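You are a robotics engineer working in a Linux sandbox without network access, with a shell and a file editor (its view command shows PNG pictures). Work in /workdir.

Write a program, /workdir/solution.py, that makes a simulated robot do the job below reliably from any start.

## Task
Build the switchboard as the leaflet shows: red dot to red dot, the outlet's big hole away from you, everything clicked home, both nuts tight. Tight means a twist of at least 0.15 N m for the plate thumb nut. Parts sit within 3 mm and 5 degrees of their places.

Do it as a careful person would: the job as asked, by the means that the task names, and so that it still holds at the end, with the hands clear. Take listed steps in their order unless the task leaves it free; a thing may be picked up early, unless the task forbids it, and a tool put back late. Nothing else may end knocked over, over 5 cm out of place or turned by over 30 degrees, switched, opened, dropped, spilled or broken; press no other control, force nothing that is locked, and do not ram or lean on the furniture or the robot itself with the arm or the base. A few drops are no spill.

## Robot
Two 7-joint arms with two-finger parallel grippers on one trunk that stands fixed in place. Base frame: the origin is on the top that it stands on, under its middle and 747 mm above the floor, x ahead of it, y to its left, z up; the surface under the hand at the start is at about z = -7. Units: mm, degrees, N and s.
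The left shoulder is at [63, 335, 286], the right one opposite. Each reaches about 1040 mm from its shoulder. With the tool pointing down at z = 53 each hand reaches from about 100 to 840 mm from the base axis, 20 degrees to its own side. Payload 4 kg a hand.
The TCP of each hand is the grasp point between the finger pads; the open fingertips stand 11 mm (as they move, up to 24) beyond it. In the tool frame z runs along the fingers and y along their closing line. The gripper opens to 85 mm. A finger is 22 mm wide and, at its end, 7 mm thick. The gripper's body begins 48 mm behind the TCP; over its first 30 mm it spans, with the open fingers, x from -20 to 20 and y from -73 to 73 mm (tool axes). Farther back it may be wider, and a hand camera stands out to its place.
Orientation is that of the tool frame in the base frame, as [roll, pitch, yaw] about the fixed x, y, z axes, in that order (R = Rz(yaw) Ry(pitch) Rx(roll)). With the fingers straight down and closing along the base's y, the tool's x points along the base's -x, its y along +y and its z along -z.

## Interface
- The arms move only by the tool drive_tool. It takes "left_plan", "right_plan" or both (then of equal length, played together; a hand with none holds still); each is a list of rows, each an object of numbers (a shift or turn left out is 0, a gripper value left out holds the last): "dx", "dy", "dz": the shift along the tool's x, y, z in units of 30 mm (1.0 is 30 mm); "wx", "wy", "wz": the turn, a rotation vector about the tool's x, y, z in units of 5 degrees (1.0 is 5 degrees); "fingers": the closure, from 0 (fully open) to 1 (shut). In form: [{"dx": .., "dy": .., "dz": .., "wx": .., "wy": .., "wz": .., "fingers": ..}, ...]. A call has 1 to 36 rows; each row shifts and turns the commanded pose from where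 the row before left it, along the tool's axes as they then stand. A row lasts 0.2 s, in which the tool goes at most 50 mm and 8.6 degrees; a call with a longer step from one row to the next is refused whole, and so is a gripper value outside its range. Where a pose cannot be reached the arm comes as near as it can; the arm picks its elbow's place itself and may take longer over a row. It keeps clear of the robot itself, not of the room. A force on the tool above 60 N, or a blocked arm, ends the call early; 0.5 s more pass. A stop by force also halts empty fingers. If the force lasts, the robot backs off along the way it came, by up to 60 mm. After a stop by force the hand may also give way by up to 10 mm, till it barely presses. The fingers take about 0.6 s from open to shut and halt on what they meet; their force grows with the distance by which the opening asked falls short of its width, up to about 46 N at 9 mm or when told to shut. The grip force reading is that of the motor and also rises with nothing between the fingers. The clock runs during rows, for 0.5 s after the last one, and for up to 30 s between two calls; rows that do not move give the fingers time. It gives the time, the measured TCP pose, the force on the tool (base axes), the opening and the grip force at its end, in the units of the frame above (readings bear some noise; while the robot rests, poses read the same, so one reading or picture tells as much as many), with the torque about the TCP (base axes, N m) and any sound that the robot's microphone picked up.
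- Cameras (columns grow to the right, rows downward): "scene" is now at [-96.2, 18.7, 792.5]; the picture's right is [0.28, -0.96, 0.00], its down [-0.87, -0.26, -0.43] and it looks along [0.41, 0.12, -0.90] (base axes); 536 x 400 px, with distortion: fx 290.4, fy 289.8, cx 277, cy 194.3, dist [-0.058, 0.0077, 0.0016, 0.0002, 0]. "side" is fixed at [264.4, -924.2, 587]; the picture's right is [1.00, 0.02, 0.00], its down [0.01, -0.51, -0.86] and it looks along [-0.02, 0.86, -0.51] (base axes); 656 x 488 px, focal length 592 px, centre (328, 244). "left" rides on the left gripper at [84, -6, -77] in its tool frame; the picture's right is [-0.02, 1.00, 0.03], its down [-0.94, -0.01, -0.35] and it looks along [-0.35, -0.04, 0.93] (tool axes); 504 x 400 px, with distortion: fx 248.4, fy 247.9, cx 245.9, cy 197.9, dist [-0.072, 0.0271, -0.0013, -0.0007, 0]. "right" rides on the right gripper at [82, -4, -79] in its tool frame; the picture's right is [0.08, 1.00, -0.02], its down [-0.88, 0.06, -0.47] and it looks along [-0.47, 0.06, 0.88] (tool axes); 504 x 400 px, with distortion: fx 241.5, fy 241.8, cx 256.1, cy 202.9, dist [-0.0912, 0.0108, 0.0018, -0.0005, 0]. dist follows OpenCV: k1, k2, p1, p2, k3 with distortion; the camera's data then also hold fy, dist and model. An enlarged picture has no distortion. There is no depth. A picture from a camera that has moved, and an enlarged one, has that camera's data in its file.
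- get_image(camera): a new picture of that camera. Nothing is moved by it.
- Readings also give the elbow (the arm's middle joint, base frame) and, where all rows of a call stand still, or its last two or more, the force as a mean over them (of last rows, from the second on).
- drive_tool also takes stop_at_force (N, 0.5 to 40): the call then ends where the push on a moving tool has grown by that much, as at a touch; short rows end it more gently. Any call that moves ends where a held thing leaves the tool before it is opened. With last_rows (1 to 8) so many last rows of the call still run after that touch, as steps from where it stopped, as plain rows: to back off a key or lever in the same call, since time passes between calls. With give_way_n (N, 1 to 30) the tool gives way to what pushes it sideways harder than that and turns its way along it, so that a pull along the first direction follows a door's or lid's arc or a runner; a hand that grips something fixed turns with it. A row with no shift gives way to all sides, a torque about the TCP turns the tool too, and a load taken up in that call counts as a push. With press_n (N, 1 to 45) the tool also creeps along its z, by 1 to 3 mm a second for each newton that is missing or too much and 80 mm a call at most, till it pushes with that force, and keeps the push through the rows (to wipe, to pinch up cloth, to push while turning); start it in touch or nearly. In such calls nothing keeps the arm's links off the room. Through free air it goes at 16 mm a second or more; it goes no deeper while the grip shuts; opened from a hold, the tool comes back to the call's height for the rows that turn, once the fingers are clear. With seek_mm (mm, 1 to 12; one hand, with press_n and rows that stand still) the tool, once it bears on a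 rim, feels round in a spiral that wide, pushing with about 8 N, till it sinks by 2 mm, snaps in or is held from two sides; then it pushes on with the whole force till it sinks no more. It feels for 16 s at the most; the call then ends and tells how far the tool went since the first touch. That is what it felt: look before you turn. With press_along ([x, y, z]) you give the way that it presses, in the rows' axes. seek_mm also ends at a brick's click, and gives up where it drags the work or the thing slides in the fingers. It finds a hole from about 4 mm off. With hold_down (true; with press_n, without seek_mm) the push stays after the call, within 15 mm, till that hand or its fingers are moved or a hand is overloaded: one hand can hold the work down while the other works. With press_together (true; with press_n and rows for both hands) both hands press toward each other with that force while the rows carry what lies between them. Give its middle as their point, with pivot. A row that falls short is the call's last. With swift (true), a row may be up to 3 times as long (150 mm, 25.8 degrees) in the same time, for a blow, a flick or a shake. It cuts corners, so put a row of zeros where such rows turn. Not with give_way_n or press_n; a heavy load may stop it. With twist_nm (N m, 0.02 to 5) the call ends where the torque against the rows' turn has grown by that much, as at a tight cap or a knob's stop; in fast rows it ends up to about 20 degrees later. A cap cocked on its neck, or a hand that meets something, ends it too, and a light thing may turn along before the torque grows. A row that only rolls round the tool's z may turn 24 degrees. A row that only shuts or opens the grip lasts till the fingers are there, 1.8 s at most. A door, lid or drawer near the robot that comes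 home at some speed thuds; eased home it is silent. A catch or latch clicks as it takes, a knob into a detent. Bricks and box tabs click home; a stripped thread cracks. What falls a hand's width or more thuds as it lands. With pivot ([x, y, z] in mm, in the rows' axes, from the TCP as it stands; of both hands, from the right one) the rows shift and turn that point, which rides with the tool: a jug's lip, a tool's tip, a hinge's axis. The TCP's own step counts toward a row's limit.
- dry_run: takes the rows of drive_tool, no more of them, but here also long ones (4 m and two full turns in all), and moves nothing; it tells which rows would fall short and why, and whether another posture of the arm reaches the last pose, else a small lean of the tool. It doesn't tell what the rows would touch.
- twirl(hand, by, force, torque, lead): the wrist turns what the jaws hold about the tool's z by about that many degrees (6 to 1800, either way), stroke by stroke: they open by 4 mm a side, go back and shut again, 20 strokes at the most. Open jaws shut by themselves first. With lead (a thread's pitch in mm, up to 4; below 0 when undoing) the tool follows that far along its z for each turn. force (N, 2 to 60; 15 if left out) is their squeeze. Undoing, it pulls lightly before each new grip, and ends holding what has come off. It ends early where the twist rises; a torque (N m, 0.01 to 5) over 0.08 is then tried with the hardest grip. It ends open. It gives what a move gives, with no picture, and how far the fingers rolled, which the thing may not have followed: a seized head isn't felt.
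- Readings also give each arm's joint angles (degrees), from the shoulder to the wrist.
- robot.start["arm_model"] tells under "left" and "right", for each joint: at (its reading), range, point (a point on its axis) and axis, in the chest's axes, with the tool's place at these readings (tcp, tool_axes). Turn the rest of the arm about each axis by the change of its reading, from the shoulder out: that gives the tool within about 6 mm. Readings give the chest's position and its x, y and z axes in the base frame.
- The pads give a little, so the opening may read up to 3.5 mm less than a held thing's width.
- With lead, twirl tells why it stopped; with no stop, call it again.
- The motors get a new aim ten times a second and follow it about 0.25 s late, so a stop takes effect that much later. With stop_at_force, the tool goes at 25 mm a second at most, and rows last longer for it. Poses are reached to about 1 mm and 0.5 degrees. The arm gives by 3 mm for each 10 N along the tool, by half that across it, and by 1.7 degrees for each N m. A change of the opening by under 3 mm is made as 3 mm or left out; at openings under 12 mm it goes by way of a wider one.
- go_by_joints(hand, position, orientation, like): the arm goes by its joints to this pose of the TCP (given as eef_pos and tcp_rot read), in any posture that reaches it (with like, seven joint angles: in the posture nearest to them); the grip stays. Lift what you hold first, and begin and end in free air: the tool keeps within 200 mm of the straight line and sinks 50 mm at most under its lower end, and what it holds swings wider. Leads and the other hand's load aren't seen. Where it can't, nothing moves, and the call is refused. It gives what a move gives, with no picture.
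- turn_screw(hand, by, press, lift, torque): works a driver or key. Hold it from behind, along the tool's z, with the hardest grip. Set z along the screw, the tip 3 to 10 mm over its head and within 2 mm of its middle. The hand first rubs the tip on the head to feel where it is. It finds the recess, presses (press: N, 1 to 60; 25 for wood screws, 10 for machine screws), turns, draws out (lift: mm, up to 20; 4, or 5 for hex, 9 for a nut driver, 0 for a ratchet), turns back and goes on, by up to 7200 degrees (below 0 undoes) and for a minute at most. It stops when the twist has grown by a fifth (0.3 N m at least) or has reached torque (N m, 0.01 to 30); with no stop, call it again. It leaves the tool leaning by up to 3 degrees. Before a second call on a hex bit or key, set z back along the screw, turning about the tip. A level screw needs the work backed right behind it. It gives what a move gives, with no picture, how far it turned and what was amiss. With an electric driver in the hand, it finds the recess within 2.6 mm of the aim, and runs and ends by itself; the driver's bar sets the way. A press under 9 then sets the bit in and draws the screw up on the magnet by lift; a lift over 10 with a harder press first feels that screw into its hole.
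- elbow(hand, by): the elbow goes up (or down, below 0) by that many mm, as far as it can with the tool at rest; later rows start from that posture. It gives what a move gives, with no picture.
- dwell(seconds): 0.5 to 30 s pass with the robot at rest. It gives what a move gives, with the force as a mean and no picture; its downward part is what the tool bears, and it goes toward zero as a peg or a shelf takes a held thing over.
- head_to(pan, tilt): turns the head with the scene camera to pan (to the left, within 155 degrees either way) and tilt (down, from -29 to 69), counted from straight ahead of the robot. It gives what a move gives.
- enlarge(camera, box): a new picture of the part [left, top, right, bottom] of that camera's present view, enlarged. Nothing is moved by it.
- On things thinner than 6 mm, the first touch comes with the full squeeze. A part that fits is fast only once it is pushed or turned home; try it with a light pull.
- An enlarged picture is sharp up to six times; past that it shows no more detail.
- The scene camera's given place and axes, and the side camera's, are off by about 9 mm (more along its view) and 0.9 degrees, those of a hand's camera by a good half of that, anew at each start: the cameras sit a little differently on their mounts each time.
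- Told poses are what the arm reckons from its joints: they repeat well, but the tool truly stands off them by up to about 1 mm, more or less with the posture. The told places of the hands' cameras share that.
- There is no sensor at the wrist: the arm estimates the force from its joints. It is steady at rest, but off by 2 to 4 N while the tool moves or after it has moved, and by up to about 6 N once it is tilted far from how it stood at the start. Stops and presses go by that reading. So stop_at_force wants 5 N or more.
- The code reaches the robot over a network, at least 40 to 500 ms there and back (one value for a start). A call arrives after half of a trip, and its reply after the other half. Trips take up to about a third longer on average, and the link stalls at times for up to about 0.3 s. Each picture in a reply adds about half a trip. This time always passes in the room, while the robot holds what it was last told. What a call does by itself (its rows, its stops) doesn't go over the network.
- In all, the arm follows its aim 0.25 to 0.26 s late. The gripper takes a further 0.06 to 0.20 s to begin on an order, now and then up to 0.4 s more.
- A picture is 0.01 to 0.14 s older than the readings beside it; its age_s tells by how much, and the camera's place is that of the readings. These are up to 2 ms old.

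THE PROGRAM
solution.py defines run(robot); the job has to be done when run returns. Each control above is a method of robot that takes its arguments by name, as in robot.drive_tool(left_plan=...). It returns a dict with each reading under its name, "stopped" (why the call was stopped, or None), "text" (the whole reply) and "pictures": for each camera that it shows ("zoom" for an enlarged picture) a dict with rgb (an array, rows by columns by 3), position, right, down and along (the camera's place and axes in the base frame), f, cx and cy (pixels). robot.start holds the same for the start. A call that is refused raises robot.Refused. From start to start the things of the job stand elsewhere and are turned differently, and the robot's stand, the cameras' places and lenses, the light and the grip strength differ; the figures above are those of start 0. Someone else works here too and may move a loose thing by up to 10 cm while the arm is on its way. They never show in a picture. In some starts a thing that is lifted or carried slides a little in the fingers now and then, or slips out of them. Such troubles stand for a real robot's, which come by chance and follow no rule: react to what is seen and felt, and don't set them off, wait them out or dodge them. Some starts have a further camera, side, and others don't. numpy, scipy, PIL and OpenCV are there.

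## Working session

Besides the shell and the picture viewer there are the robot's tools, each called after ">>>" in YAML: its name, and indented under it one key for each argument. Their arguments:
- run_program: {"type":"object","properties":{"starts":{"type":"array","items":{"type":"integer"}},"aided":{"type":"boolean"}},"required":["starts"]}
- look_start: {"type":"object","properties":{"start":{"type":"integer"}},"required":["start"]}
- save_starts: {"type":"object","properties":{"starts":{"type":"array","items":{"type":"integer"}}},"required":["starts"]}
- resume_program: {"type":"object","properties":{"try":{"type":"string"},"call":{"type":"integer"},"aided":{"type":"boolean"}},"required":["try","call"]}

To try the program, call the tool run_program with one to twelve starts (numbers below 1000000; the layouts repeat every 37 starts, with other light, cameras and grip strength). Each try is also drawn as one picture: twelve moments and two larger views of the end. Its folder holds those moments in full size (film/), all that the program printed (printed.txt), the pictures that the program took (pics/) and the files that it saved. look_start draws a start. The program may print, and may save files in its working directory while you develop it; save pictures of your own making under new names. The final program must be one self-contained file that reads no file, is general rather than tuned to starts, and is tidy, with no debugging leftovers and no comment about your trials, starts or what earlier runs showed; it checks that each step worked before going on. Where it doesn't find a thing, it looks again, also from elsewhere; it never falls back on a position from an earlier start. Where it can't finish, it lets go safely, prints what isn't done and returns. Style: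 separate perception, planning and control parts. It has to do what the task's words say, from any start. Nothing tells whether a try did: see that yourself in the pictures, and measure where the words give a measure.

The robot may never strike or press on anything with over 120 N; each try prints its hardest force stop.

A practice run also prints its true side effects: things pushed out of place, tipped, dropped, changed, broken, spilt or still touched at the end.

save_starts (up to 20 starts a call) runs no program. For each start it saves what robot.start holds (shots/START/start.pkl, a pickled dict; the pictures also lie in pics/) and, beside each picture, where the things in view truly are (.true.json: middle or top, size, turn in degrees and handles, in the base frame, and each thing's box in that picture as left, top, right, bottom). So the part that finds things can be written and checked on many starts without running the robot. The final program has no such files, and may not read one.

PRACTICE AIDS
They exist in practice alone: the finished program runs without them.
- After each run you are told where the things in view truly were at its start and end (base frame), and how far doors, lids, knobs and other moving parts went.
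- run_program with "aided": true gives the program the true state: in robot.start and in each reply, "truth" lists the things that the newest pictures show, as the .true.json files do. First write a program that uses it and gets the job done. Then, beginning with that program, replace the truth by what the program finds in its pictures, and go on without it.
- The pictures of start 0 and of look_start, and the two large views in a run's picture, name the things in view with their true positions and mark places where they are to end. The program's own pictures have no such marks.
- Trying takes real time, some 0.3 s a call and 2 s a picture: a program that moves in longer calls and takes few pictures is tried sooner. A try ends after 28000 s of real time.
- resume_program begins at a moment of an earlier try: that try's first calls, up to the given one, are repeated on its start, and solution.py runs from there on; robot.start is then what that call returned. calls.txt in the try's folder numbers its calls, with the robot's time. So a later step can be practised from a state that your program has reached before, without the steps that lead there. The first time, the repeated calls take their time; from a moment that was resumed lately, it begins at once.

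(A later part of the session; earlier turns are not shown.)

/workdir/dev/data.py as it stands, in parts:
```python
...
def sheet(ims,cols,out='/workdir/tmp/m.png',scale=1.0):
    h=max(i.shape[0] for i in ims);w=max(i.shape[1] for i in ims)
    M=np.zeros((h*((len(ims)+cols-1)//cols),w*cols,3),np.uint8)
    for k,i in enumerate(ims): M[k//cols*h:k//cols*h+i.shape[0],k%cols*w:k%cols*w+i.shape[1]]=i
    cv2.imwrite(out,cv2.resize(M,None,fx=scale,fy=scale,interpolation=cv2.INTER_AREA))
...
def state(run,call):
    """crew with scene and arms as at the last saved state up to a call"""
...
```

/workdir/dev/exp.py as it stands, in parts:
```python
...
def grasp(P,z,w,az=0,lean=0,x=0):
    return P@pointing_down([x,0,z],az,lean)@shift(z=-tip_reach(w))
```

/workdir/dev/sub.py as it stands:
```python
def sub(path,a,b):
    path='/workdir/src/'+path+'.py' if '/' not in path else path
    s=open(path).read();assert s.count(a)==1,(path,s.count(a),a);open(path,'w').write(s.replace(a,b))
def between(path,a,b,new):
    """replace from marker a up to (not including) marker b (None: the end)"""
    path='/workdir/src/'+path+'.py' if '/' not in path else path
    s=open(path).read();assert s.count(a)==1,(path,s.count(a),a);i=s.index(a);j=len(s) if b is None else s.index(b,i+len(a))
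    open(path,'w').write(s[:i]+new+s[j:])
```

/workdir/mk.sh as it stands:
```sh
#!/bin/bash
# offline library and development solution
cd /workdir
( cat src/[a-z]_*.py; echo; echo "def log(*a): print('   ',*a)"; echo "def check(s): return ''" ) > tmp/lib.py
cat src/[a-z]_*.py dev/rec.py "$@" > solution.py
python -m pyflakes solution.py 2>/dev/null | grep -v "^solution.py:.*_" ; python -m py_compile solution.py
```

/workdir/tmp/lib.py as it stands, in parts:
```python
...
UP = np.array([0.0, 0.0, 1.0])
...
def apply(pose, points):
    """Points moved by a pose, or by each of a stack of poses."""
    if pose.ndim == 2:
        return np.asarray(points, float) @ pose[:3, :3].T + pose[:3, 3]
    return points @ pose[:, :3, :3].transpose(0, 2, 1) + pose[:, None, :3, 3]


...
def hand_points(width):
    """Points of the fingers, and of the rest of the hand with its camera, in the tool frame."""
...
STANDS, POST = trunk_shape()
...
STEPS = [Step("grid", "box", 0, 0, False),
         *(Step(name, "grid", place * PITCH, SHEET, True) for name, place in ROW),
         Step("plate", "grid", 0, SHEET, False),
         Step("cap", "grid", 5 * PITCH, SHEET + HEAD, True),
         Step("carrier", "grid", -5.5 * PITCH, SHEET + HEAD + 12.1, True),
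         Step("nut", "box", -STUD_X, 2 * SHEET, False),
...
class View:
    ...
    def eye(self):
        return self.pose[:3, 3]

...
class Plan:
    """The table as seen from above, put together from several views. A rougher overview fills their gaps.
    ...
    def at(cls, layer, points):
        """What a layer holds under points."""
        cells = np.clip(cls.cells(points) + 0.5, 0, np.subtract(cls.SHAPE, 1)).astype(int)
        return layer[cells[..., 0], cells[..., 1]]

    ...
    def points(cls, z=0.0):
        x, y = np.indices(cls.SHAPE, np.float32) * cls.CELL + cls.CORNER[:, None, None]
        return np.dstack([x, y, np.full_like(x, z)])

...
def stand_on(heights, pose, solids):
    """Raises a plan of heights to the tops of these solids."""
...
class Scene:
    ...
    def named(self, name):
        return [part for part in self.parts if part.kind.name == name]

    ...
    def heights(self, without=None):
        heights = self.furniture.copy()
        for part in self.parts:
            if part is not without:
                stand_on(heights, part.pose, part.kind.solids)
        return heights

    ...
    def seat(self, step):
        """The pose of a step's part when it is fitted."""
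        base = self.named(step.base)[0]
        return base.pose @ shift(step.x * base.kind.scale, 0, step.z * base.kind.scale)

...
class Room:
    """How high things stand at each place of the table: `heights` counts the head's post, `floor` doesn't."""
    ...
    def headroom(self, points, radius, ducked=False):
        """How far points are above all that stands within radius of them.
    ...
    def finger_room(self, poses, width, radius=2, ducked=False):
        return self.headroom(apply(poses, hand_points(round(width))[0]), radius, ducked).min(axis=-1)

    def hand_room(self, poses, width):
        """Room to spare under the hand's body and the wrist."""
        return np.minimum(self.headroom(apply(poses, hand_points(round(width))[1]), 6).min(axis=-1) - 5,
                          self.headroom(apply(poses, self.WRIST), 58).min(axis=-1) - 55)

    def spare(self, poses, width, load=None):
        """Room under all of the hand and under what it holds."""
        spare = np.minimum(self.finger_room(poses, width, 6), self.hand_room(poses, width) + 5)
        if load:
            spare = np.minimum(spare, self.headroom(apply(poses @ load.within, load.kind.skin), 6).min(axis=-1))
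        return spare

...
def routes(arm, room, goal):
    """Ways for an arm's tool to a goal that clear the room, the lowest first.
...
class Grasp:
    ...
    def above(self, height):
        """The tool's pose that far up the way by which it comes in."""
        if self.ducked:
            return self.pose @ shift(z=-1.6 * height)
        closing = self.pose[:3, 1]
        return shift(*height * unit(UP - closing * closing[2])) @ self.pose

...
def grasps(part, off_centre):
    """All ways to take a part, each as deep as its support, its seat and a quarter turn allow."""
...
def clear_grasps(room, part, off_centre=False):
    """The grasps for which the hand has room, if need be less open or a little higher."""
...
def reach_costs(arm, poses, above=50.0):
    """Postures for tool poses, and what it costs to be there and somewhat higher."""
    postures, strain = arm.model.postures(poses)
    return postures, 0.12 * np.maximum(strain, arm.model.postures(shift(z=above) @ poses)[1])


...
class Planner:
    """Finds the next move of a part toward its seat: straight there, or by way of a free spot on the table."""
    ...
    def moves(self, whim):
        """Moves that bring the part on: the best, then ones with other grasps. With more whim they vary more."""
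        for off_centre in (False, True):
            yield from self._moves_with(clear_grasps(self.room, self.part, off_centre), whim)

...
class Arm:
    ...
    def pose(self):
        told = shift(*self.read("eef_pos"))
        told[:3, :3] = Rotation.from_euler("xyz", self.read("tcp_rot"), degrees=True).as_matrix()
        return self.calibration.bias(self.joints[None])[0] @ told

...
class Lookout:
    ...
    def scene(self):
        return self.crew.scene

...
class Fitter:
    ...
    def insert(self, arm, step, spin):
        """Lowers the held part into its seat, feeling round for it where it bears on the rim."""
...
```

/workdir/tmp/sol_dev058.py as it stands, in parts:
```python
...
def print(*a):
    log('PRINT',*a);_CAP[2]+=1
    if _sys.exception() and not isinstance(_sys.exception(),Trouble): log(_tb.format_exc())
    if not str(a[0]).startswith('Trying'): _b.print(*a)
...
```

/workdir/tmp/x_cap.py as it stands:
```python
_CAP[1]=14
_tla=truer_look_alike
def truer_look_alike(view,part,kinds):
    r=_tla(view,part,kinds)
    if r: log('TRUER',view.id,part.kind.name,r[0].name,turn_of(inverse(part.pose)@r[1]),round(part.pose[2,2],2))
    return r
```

```bash
cd /workdir && export OMP_NUM_THREADS=1 && cat > dev/w8.py <<'E'
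from data import *
c=state('074_start35',776);sc=c.scene
part=sc.named('regulator')[0];step=[s for s in STEPS if s.name=='regulator'][0]
P=Planner(c,part,sc.seat(step));room=P.room
for g in grasps(part,False):
    w=apply(g.pose,-310*UP)
    if w[0]<-250:
        body=apply(g.pose,hand_points(round(g.width))[1]);h=room.headroom(body,6)
        print(round(g.width),g.pose[:3,3],'wrist',w,'cam z',apply(g.pose,(92,0,-64))[2].round(),'fing',room.finger_room(g.pose,g.width+20,2,True).round(1),'hand',room.hand_room(g.pose,g.width).round(1),body[h.argmin()],[reach_costs(a,g.pose[None])[1] for a in c.arms])
ch=clear_grasps(room,part);print(len(ch))
for m in P.moves(0): print(m.arm.name,m.cost,m.grasp.pose[:3,3],m.place[:3,3],[len(w) for w in routes(m.arm,Room(sc),m.grasp.above(55))])
E
python dev/w8.py
```

```text
49 [-112.04   -1.12   36.74] wrist [-266.94   -7.02  305.2 ] cam z 138.0 fing 23.6 hand -694.8 [-123.37   23.1    80.24] [array([inf]), array([inf])]
49 [-115.31    1.18   27.92] wrist [-334.32   -7.99  247.12] cam z 138.0 fing 15.1 hand -673.9 [-124.26   26.36   41.06] [array([5.47]), array([4.33])]
49 [-117.31    1.08   25.45] wrist [-377.05  -10.27  194.29] cam z 137.0 fing 13.9 hand -671.8 [-124.6    26.35   43.23] [array([2.59]), array([1.53])]
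49 [-117.98    1.04   24.31] wrist [-391.43  -11.07  169.84] cam z 136.0 fing 13.5 hand -666.6 [-123.15   26.45   48.38] [array([1.08]), array([0.87])]
49 [-118.44    1.01   23.35] wrist [-401.36  -11.64  149.44] cam z 133.0 fing 13.3 hand -727.9 [-125.3    26.34   47.09] [array([0.83]), array([0.87])]
49 [-111.58   -1.1    36.76] wrist [-257.02   -6.53  310.47] cam z 50.0 fing 23.7 hand -676.4 [-123.05   23.38   98.61] [array([inf]), array([inf])]
49 [-112.84    1.31   29.92] wrist [-281.56   -5.28  289.91] cam z 33.0 fing 16.7 hand -695.4 [-125.08   17.46   79.62] [array([inf]), array([6.66])]
49 [-111.82    3.9    36.74] wrist [-257.26   -1.53  310.45] cam z 50.0 fing 23.6 hand -674.3 [-123.98   20.12  100.67] [array([inf]), array([inf])]
49 [-112.84    1.31   29.92] wrist [-281.56   -5.28  289.91] cam z 33.0 fing 16.7 hand -695.4 [-125.08   17.46   79.62] [array([inf]), array([6.66])]
49 [-112.28    3.87   36.71] wrist [-267.17   -2.03  305.18] cam z 138.0 fing 23.6 hand -667.2 [-121.89  -22.05   47.77] [array([inf]), array([inf])]
49 [-115.31    1.18   27.92] wrist [-334.32   -7.99  247.12] cam z 138.0 fing 15.1 hand -673.9 [-124.26   26.36   41.06] [array([5.47]), array([4.33])]
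49 [-117.31    1.08   25.45] wrist [-377.05  -10.27  194.29] cam z 137.0 fing 13.9 hand -671.8 [-124.6    26.35   43.23] [array([2.59]), array([1.53])]
49 [-117.98    1.04   24.31] wrist [-391.43  -11.07  169.84] cam z 136.0 fing 13.5 hand -666.6 [-123.15   26.45   48.38] [array([1.08]), array([0.87])]
49 [-118.44    1.01   23.35] wrist [-401.36  -11.64  149.44] cam z 133.0 fing 13.3 hand -727.9 [-125.3    26.34   47.09] [array([0.83]), array([0.87])]
0
```

```bash
cd /workdir && export OMP_NUM_THREADS=1 && python - <<'E'
import sys; sys.path.insert(0,'dev')
from sub import sub,between
between('l_room','class Room:','    def spare(','''class Room:
    """How high things stand at each place of the table.

    Points may pass under the leaning post, and those that are `ducked` also under its foot.
    """

    WRIST = np.outer(np.linspace(-175, -340, 8), UP)

    def __init__(self, scene, without=None):
        floor = scene.heights(without)
        self._layers = [stand_on(floor.copy(), np.eye(4), solids) for solids in (POST, POST[:1], [])]
        self.level, self.heights = scene.level, self._layers[0]
        self._grown = {}

    def headroom(self, points, radius, ducked=False):
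        """How far points are above all that stands within radius of them."""
        if radius not in self._grown:
            steps = round(radius / Plan.CELL)
            square = round(0.41 * steps)
            cross = cv2.getStructuringElement(cv2.MORPH_CROSS, (3, 3))
            self._grown[radius] = cv2.dilate(cv2.dilate(cv2.merge(self._layers), cross, iterations=steps - square),
                                             np.ones((2 * square + 1,) * 2))
        tops, x, z = Plan.at(self._grown[radius], points), points[..., 0], points[..., 2]
        unducked = np.where(x + radius < -25 - z / 4, tops[..., 1], tops[..., 0])
        return z - np.where(ducked & (z < 75), tops[..., 2], unducked)

    def finger_room(self, poses, width, radius=2, ducked=False):
        return self.headroom(apply(poses, hand_points(round(width))[0]), radius, ducked).min(axis=-1)

    def hand_room(self, poses, width, ducked=False):
        """Room to spare under the hand's body and the wrist."""
        return np.minimum(self.headroom(apply(poses, hand_points(round(width))[1]), 6, ducked).min(axis=-1) - 5,
                          self.headroom(apply(poses, self.WRIST), 58).min(axis=-1) - 55)

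''')
sub('n_plan','''        shut, *opened = (np.minimum(room.finger_room(poses, opening, 2, ducked) - 1.0, room.hand_room(poses, opening))
                         for opening in (width, *openings))
''','''        shut, *opened = (np.minimum(room.finger_room(poses, span, 2, ducked) - 1, room.hand_room(poses, span, ducked))
                         for span in (width, *openings))
''')
E
./mk.sh tmp/x_cap.py; time python dev/w8.py | cut -c1-200
```

```text
49 [-112.04   -1.12   36.74] wrist [-266.94   -7.02  305.2 ] cam z 138.0 fing 23.6 hand -396.9 [-65.29  19.62 138.07] [array([inf]), array([inf])]
49 [-115.31    1.18   27.92] wrist [-334.32   -7.99  247.12] cam z 138.0 fing 15.1 hand -77.9 [-124.26   26.36   41.06] [array([5.47]), array([4.33])]
49 [-117.31    1.08   25.45] wrist [-377.05  -10.27  194.29] cam z 137.0 fing 13.9 hand -75.8 [-124.6    26.35   43.23] [array([2.59]), array([1.53])]
49 [-117.98    1.04   24.31] wrist [-391.43  -11.07  169.84] cam z 136.0 fing 13.5 hand -77.5 [-126.81   26.24   41.49] [array([1.08]), array([0.87])]
49 [-118.44    1.01   23.35] wrist [-401.36  -11.64  149.44] cam z 133.0 fing 13.3 hand -71.9 [-125.3    26.34   47.09] [array([0.83]), array([0.87])]
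49 [-111.58   -1.1    36.76] wrist [-257.02   -6.53  310.47] cam z 50.0 fing 23.7 hand -71.1 [-123.81   36.93   47.86] [array([inf]), array([inf])]
49 [-112.84    1.31   29.92] wrist [-281.56   -5.28  289.91] cam z 33.0 fing 16.7 hand -78.6 [-123.    -24.64   40.4 ] [array([inf]), array([6.66])]
49 [-111.82    3.9    36.74] wrist [-257.26   -1.53  310.45] cam z 50.0 fing 23.6 hand -70.8 [-121.03  -22.01   48.17] [array([inf]), array([inf])]
49 [-112.84    1.31   29.92] wrist [-281.56   -5.28  289.91] cam z 33.0 fing 16.7 hand -78.6 [-123.    -24.64   40.4 ] [array([inf]), array([6.66])]
49 [-112.28    3.87   36.71] wrist [-267.17   -2.03  305.18] cam z 138.0 fing 23.6 hand -396.9 [-64.68   6.64 138.14] [array([inf]), array([inf])]
49 [-115.31    1.18   27.92] wrist [-334.32   -7.99  247.12] cam z 138.0 fing 15.1 hand -77.9 [-124.26   26.36   41.06] [array([5.47]), array([4.33])]
49 [-117.31    1.08   25.45] wrist [-377.05  -10.27  194.29] cam z 137.0 fing 13.9 hand -75.8 [-124.6    26.35   43.23] [array([2.59]), array([1.53])]
49 [-117.98    1.04   24.31] wrist [-391.43  -11.07  169.84] cam z 136.0 fing 13.5 hand -77.5 [-126.81   26.24   41.49] [array([1.08]), array([0.87])]
49 [-118.44    1.01   23.35] wrist [-401.36  -11.64  149.44] cam z 133.0 fing 13.3 hand -71.9 [-125.3    26.34   47.09] [array([0.83]), array([0.87])]
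10
right 16.325039486988167 [-117.98    1.04   24.31] [ 156.   -166.      9.76] [44, 22]
right 21.320705676570213 [-118.44    1.01   23.35] [ 156.   -166.      9.76] [45, 23]
right 21.761857951944343 [-115.31    1.18   27.92] [ 156.   -166.      9.76] [43, 22]
right 21.989335686454808 [-117.31    1.08   25.45] [ 156.   -166.      9.76] [44, 23]
right 34.32070567657021 [-118.44    1.01   23.35] [ 156.   -166.      9.76] [45, 23]
right 34.76185795194434 [-115.31    1.18   27.92] [ 156.   -166.      9.76] [43, 22]
right 34.98933568645481 [-117.31    1.08   25.45] [ 156.   -166.      9.76] [44, 23]
right 41.32503948698817 [-117.98    1.04   24.31] [ 156.   -166.      9.76] [44, 22]
right 47.76185795194435 [-115.31    1.18   27.92] [ 156.   -166.      9.76] [43, 22]
right 50.32070567657021 [-118.44    1.01   23.35] [ 156.   -166.      9.76] [45, 23]
right 50.98933568645481 [-117.31    1.08   25.45] [ 156.   -166.      9.76] [44, 23]
right 60.32503948698817 [-117.98    1.04   24.31] [ 156.   -166.      9.76] [44, 22]
real	0m36.076s
user	0m31.537s
sys	0m4.499s
```

```bash
cd /workdir && export OMP_NUM_THREADS=1 && echo "_COUNT=7" > tmp/x_n.py && python dev/mkresume.py 074_start35 776 tmp/x_cap.py tmp/x_n.py; grep -c _BLOB solution.py
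```

```text
2
```

>>> resume_program:
  try: "074_start35"
  call: 776
  aided: true

```text
start 35: the program ran to its end; ended at 2114 s after 228 calls; force stops 0; side effects: none; picture: runs/075_start35/film.png
truly, at the start (base frame, mm): module grid middle [681.0, 407.0, 7.0], turned 55.0 degrees; face plate middle [313.0, -121.0, 4.0], turned -119.0 degrees; fuse module middle [87.0, -121.0, 6.0], turned 23.0 degrees; indicator module middle [508.0, 477.0, 6.0], turned -55.0 degrees; outlet module middle [263.0, 474.0, 10.0], turned 92.0 degrees; switch module middle [279.0, 336.0, 6.0], turned -37.0 degrees; switch module middle [260.0, 281.0, 6.0], turned -29.0 degrees; switch module middle [690.0, 582.0, 6.0], turned -162.0 degrees; switch module middle [71.0, 112.0, 6.0], turned 151.0 degrees; switch module middle [623.0, 525.0, 6.0], turned 46.0 degrees; bell push module middle [193.0, 213.0, 6.0], turned 26.0 degrees; fan regulator module middle [-105.0, 1.0, 15.0], turned -87.0 degrees; fuse carrier middle [95.0, -2.0, 2.0], turned -168.0 degrees; regulator cap middle [641.0, 706.0, 2.0], turned 87.0 degrees; plate thumb nut middle [315.0, 37.0, 2.0], turned 41.0 degrees; plate thumb nut middle [54.0, 228.0, 2.0], turned -67.0 degrees
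truly, at the end (base frame, mm): module grid middle [379.0, 239.0, 46.0], turned -130.0 degrees; face plate middle [379.0, 238.0, 55.0], turned -130.0 degrees; fuse module middle [466.0, 343.0, 52.0], turned -130.0 degrees; indicator module middle [450.0, 324.0, 51.0], turned -129.0 degrees; outlet module middle [426.0, 296.0, 50.0], turned -130.0 degrees; switch module middle [403.0, 267.0, 52.0], turned -129.0 degrees; switch module middle [387.0, 248.0, 52.0], turned -130.0 degrees; switch module middle [340.0, 191.0, 52.0], turned -129.0 degrees; switch module middle [372.0, 229.0, 52.0], turned -129.0 degrees; switch module middle [356.0, 210.0, 52.0], turned -129.0 degrees; bell push module middle [324.0, 173.0, 52.0], turned -130.0 degrees; fan regulator module middle [301.0, 144.0, 55.0], turned -129.0 degrees; fuse carrier middle [466.0, 343.0, 77.0], turned -130.0 degrees; regulator cap middle [301.0, 144.0, 74.0], turned -71.0 degrees; plate thumb nut middle [490.0, 374.0, 67.0], turned 14.0 degrees; plate thumb nut middle [266.0, 103.0, 67.0], turned 115.0 degrees
```

```bash
cd /workdir && sed -n 1,22p runs/075_start35/out.txt | cut -c1-200; grep "PRINT\|NOFOLLOW\|ACCEPT" runs/075_start35/out.txt | cut -c1-220; cat runs/070_start34/printed.txt
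```

```text
[1418 c779] WALL -38.0 689.9973784587379 [90, -2]
[1418 c779] ADVANCE regulator [-104.6    1.6   14.3] rss 109 cpu 1
[1418 c779] move regulator right 16.3 [ 156.  -166.     9.8] lean 62 w 49 69 togo 0.0
[1432 c782]  mv right travel 44 [-193.3   -3.8   66.7] err [ 2.3 -1.4  1.1] 0.19 [ 149   68    0   66   29  100 -156]
[1433 c784] confirm [ 0.4 -0.4  0. ] [ 0.2 -0.2  0.1] m 0.78 s 1.00 T [ 0.8  0.2 -0.7] tilt 0
[1435 c785]  mv right trim 1 [-156.5   -1.9   46.2] err [ 0.6 -0.5  1. ] 0.19 [ 147   68    1   74   30   93 -158]
[1436 c786]  mv right trim 1 [-156.9   -1.9   45.4] err [ 0.2 -0.5  0.2] 0.19 [ 147   68    1   74   30   93 -158]
[1441 c788] grip -0.1 [0.1 0.1 0.7] [-3.1 -2.2  2.8] 39.5
[1444 c790]  mv right rise 1 [-144.5   -0.6   48.5] err [-0.5  0.1  0.2] 0.19 [ 146   67    0   76   31   92 -159]
[1445 c791]  mv right rise 1 [-171.1   -2.4   62.5] err [-0.5 -0.5  0.3] 0.16 [ 148   67    0   71   30   96 -157]
[1446 c792]  mv right rise 1 [-171.    -2.3   77.3] err [-0.4 -0.3  0.1] 0.19 [ 148   66    0   72   30   97 -157]
[1446 c793]  NOFOLLOW right 46 [ 160.8 -152.7   24.4] row 8, 9, 10, 11, 12, 13, 14, 15, 16, 17 (row 8: joint 4 at its end (1 is at the shoulder); short by 16.0 mm and 4.0 degrees; another posture of t
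[1458 c796]  mv right travel 47 [ 160.3 -152.4   44.1] err [-0.6  0.3 -0.3] 0.18 [  91   69   41   99  -20   86 -145]
[1459 c797]  mv right trim 1 [ 160.4 -152.7   34.1] err [-0.5  0.  -0.3] 0.18 [  91   70   40   99  -20   85 -145]
[1460 c798]   .. stopped in row 5 (right hand): the force on the tool changed by as much as was asked; the commanded pose now lies on the row's line, as far along as the tool got
[1460 c798] laid [-0.4  0.6  9.3] [-1.  -4.5  1.2]
[1463 c800]  mv right rise 1 [ 160.8 -151.9   88.7] err [-0.1  0.8 -0. ] 0.10 [  92   63   43  101  -16   90 -145]
[1463 c800] ADVANCE regulator [ 156.  -166.    14.2] rss 269 cpu 4
[1467 c802]  mv right travel 17 [ 439.8 -315.5  329.4] err [ 0.1  1.4 -0.6] 0.29 [ 40  11  47  92  -8  79 -79]
[1470 c803]  posture right [  2   9   0  91   0  78 -89] err [ 0.1 -0.2 -1. ]
[1470 c803] move regulator left 5.7 final lean 0 w 42 62 togo 0.0
[1481 c806]  mv left travel 39 [ 155.6 -167.2   92. ] err [ 1.9 -2.1  2. ] 0.34 [ 52  49 -46  90  40  58 -91]
[1446 c793]  NOFOLLOW right 46 [ 160.8 -152.7   24.4] row 8, 9, 10, 11, 12, 13, 14, 15, 16, 17 (row 8: joint 4 at its end (1 is at the shoulder); short by 16.0 mm and 4.0 degrees; another posture of the arm reaches the l
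[1510 c824] ACCEPT regulator
[1569 c864] ACCEPT plate
[1610 c884] ACCEPT cap
[1710 c930] ACCEPT carrier
[1905 c966] ACCEPT nut
[2113 c1004] ACCEPT nut
Trying again: the indicator isn't where it was.
Trying again: the carrier doesn't go into its place.
Trying again: the carrier doesn't go into its place.
Trying again: the carrier doesn't go into its place.
Trying again: the carrier doesn't go into its place.
Trying again: the carrier isn't home.
Trying again: the carrier isn't in its place.
Trying again: the carrier isn't where it was.
The switchboard is built.
```

```bash
cd /workdir && grep -h "\] laid" runs/0[5-7]*/out.txt | python -c "
import sys,re,numpy as np
R=np.array([[float(x) for x in re.findall(r'-?\d+\.\d*',l.split('laid')[1])] for l in sys.stdin]);print(len(R),np.percentile(R[:,2],[5,50,90,95,98]));print(R[R[:,2]>2.5][:,2:].round(1).tolist())"; awk '{print $1,$2,$4}' runs/070_start34/calls.txt | grep enlarge | tail -150 | awk '{printf "%s@%d ",$1,$2}'; ls runs/070_start34/pics | tail -3; grep -n "carrier" src/b_solid.py | cut -c1-200
```

```text
253 [-0.7   0.3   1.3   2.28  3.78]
[[3.8, -1.6, 2.7, -0.1], [2.6, 2.3, -1.5, 3.8], [3.1, 1.2, 0.2, 3.6], [4.9, 0.5, -0.8, 1.5], [2.6, -0.4, -1.1, 0.1], [2.7, -1.7, -1.0, 2.8], [3.3, -3.2, 0.9, 5.0], [2.9, 0.7, -4.2, 1.2], [9.5, 1.5, -0.9, 1.0], [5.0, 0.1, -2.8, 1.2], [10.0, -1.0, -0.2, 0.6], [9.3, -1.0, -4.5, 1.2]]
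617@1121 634@1154 643@1168 644@1169 658@1198 680@1248 689@1265 690@1265 703@1291 720@1325 728@1340 729@1340 745@1366 753@1378 754@1378 766@1399 769@1402 772@1408 775@1413 778@1417 781@1420 784@1425 787@1429 790@1434 794@1442 804@1462 805@1463 819@1489 822@1491 825@1495 828@1498 832@1508 850@1535 858@1547 859@1547 874@1577 890@1606 898@1619 899@1620 908@1649 909@1649 918@1678 919@1678 930@1703 931@1703 941@1726 942@1726 951@1755 952@1756 961@1779 962@1779 971@1800 972@1800 994@1847 1002@1860 1003@1860 1013@1891 1014@1891 1023@1920 1024@1920 1033@1944 1034@1944 1043@1973 1044@1974 1054@2004 1055@2004 1064@2033 1065@2033 1075@2063 1076@2063 1098@2109 1106@2121 1107@2122 1116@2142 1117@2142 1128@2173 1129@2174 1139@2204 1140@2204 1151@2236 1152@2236 1163@2267 1164@2267 1174@2298 1175@2298 1185@2328 1186@2328 1207@2374 1216@2387 1217@2387 1226@2417 1227@2417 1236@2437 1237@2437 1246@2467 1247@2467 1256@2496 1257@2496 1267@2527 1268@2527 1280@2559 1281@2559 1290@2581 1291@2582 1314@2622 1322@2633 1323@2634 1332@2657 1333@2658 1342@2687 1343@2687 1354@2719 1355@2719 1364@2744 1365@2745 1374@2766 1375@2767 1398@2803 1401@2806 1411@2832 1419@2843 1420@2843 1450@2903 1453@2906 1457@2912 1460@2915 1463@2919 1466@2923 1469@2926 1472@2930 1475@2934 1479@2948 1483@2952 1486@2955 1490@2968 1506@3005 1527@3051 1536@3064 1537@3065 1549@3084 1559@3098 1560@3098 1581@3297 1584@3300 1588@3308 1609@3357 1617@3372 1618@3372 1639@3581 1642@3584 992_zoom.png
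993_zoom.json
993_zoom.png
124:         Step("carrier", "grid", -5.5 * PITCH, SHEET + HEAD + 12.1, True),
228:    carrier = [block(12, 28.2, (-12.1, 0), "green", 0.6), head]
229:    add("carrier", carrier, head, -1, 5.1, (0, 180))
```

```bash
cd /workdir && sed -n 195,240p src/b_solid.py; python - <<'E'
import cv2,glob,numpy as np,os
fs=sorted(glob.glob('runs/070_start34/pics/*_zoom.png'),key=lambda f:int(os.path.basename(f).split('_')[0]))
ids=[int(os.path.basename(f).split('_')[0]) for f in fs];print(ids[-125:-60])
E
grep -B12 "laid \[.*\(9\.5\|10\. \)\]" runs/0[5-7]*/out.txt | grep "move\|laid" | cut -c1-200
```

```text
    def add(name, *shape):
        kinds[name] = Kind(name, scale, *shape)

    def module(name, units, face, turns):
        head = block(units * PITCH - 0.6, 40.3, (0, HEAD), "white", 0.8)
        body = block(units * PITCH - 4.5, 34.1, (-16.1, 0), "dark", 0.8)
        add(name, [body, head, *face], head, 3, 16.1, turns)

    def rocker(colour):
        return Solid([(x, y, HEAD + z) for x in (-8.8, 8.8) for y, z in ((-11.2, 0), (16.4, 0), (15.9, 4.4))], colour)

    def rails(x, inner, outer):
        return [block(x, (side * inner, side * outer), (0, SHEET), "") for side in (-0.5, 0.5)]

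    holder = frame_shape((18.7, 34.9), (12.8, 29), (HEAD, 19.15), "dark")
    module("fuse", 1, [*holder, block(12.8, 29, (HEAD, HEAD + 0.2), "pocket")], (0, 180))
    module("indicator", 1, [block(16, 24, (HEAD - 1, 17.1), "red", 0.8)], (0, 180))
    module("outlet", 2, [spot(7, 0, 9.1, HEAD, "dark"), *(spot(5.2, x, -7, HEAD, "dark") for x in (-9.6, 9.6))], (0,))
    module("switch", 1, [rocker("white")], (0,))
    module("bell push", 1, [rocker("blue")], (0,))
    module("regulator", 2, [turned([(6, HEAD), (6, 22.6), (4, 24.6)], "steel")], (0, 180))

    holes = [spot(7.4, x, 0, SHEET, "hole") for x in (-STUD_X, STUD_X)]
    bars = [block((k * PITCH - 1.7, k * PITCH + 1.7), 35, (0, SHEET), "grey", sharp=True)
            for k in (-5, -4, -2, -1, 0, 1, 2, 3, 4)]
    grid = frame_shape((369, 56.4), (281.2, 35), (0, SHEET), "grey") + bars
    add("grid", [*grid, *holes, spot(8.8, -DOT_X["grid"], 0, SHEET, "red")],
        block(369, 56.4, (0, SHEET), ""), 1.5, 23.5, (0,), rails((-3.4 * PITCH, -2.6 * PITCH), 35, 56.4))
    plate = frame_shape((369, 60.5), (285, 41.9), (0, SHEET), "wood")
    add("plate", plate + holes, block(369, 60.5, (0, SHEET), ""), 1.5, 19.5, (0, 180), rails(200, 41.9, 60.5))

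    head = block(14.8, 30.8, (0, 9.7), "green", 1.2)
    carrier = [block(12, 28.2, (-12.1, 0), "green", 0.6), head]
    add("carrier", carrier, head, -1, 5.1, (0, 180))
    cap = [turned([(26.8, 0), (26.8, 11.8)], "glossy"), turned([(24.7, 11.8), (24.7, 15.4), (23.2, 16.3)], "glossy"),
           spot(8, 0, 0, 0, "hole")]
    add("cap", cap, block(26.7, 26.7, (0, 12), ""), 2.5, 10.5, None)
    nut = [turned([(20.6, 4.3), (22.8, 5.4), (22.8, 14.9), (20.2, 16)], "mirror"), spot(20.3, 0, 0, 16.1, "steel"),
           turned([(17.8, 0.1), (17.8, 4.3)], "mirror"), spot(17.9, 0, 0, 0.1, "steel"),
           spot(6.9, 0, 0, 0, "hole"), spot(6.55, 0, 0, 16.2, "hole")]
    add("nut", nut, block(22.2, 22.2, (4, 16), ""), 6.5, 11, None)

    floor = -BOX_HEIGHT
    board = block(413.2, 124.9, (floor - BOARD_HEIGHT, floor), "wood", sharp=True)
    box = [board, block(294.6, 47, (floor, floor + 2), "cream"), spot(8.8, -DOT_X["box"], 0, floor, "red"),
[864, 865, 879, 882, 885, 888, 892, 910, 919, 920, 935, 951, 960, 961, 970, 971, 980, 981, 992, 993, 1004, 1005, 1014, 1015, 1024, 1025, 1035, 1036, 1058, 1066, 1067, 1078, 1079, 1088, 1089, 1098, 1099, 1108, 1109, 1120, 1121, 1130, 1131, 1141, 1142, 1165, 1173, 1174, 1183, 1184, 1195, 1196, 1206, 1207, 1219, 1220, 1231, 1232, 1242, 1243, 1253, 1254, 1276, 1285, 1286]
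runs/069_start99/out.txt-[1472 c735] move bell push right 19.4 [132.  -94.    9.4] lean 28 w 41 48 togo 0.0
runs/069_start99/out.txt:[1508 c751] laid [-0.1 -0.3  9.5] [ 1.5 -0.9  1. ]
runs/074_start35/out.txt-[886 c481] move switch left 47.4 [348.6 480.9   5. ] lean 21 w 36 56 togo 1.0
runs/074_start35/out.txt:[910 c494] laid [-0.1 -0.  10. ] [-1.  -0.2  0.6]
```

```bash
cd /workdir && python - <<'E'
import sys;sys.path.insert(0,'dev')
from data import *
ims=[]
for i in (951,960,961,970,1035,1066,1173,1285,1286):
    im=cv2.imread(f'runs/070_start34/pics/{i}_zoom.png');im=cv2.resize(im,(504,400),interpolation=cv2.INTER_AREA);cv2.putText(im,str(i),(5,20),0,0.7,(0,255,255),2);ims.append(im)
sheet(ims,3)
E
n=$(grep -n "ADVANCE carrier" runs/071_start34/out.txt | head -1 | cut -d: -f1); sed -n "$n,\$p" runs/071_start34/out.txt | grep -v " mv \|  \.\. " | sed '/ACCEPT carrier/q' | cut -c1-200
```

```text
[1576 c867] ADVANCE carrier [ 466.4 -584.6   -1.6] rss 287 cpu 116
[1576 c867] move carrier right 10.5 [ 300.  -790.     2.7] lean 21 w 33 53 togo 0.0
[1584 c871] confirm [-1.3 -0.1  0. ] [-5.1  0.3  4. ] m 0.80 s 0.90 T [-0.9  0.4 -0.6] tilt 82
[1590 c875] grip 0.4 [0.  0.1 0.5] [ 1.1 -1.6  1.3] 48.4
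[1605 c882] laid [ 0.3 -0.3  0.7] [-0.2 -2.   1.5]
[1608 c884] ADVANCE carrier [ 300.  -790.     1.5] rss 287 cpu 120
[1608 c884] move carrier right 3.8 final lean 0 w 33 53 togo 0.0
[1613 c888] confirm [ 1.9  0.8 -0. ] [ 0.4 -0.4  0.3] m 0.82 s 1.00 T [ 0.9 -0.2 -1.5] tilt 0
[1618 c891] grip 0.4 [ 0.4  0.5 -0.3] [ 0.8 -2.   0.2] 39.4
[1628 c896] load [ 0. -0. -0.] [ 0.   0.2 -0. ] m 0.68 s 1.00 T [-0.2  0.9 -1.9] tilt 1
[1628 c897] align grid [ 0.2 -0.8  0. ] 0.04 0.99 230
[1633 c900] trimmed [-0.2 -0.7  7.9] [0.2 0.2 0.2]
[1635 c901] felt [0.2 0.4 1. ] [ 0.1 -0.6  1.7] [0.1 0.2 0.1]
[1639 c903] pressed 22 [-0.4  0.2 -0.5]
[1639 c903] ACCEPT carrier
```

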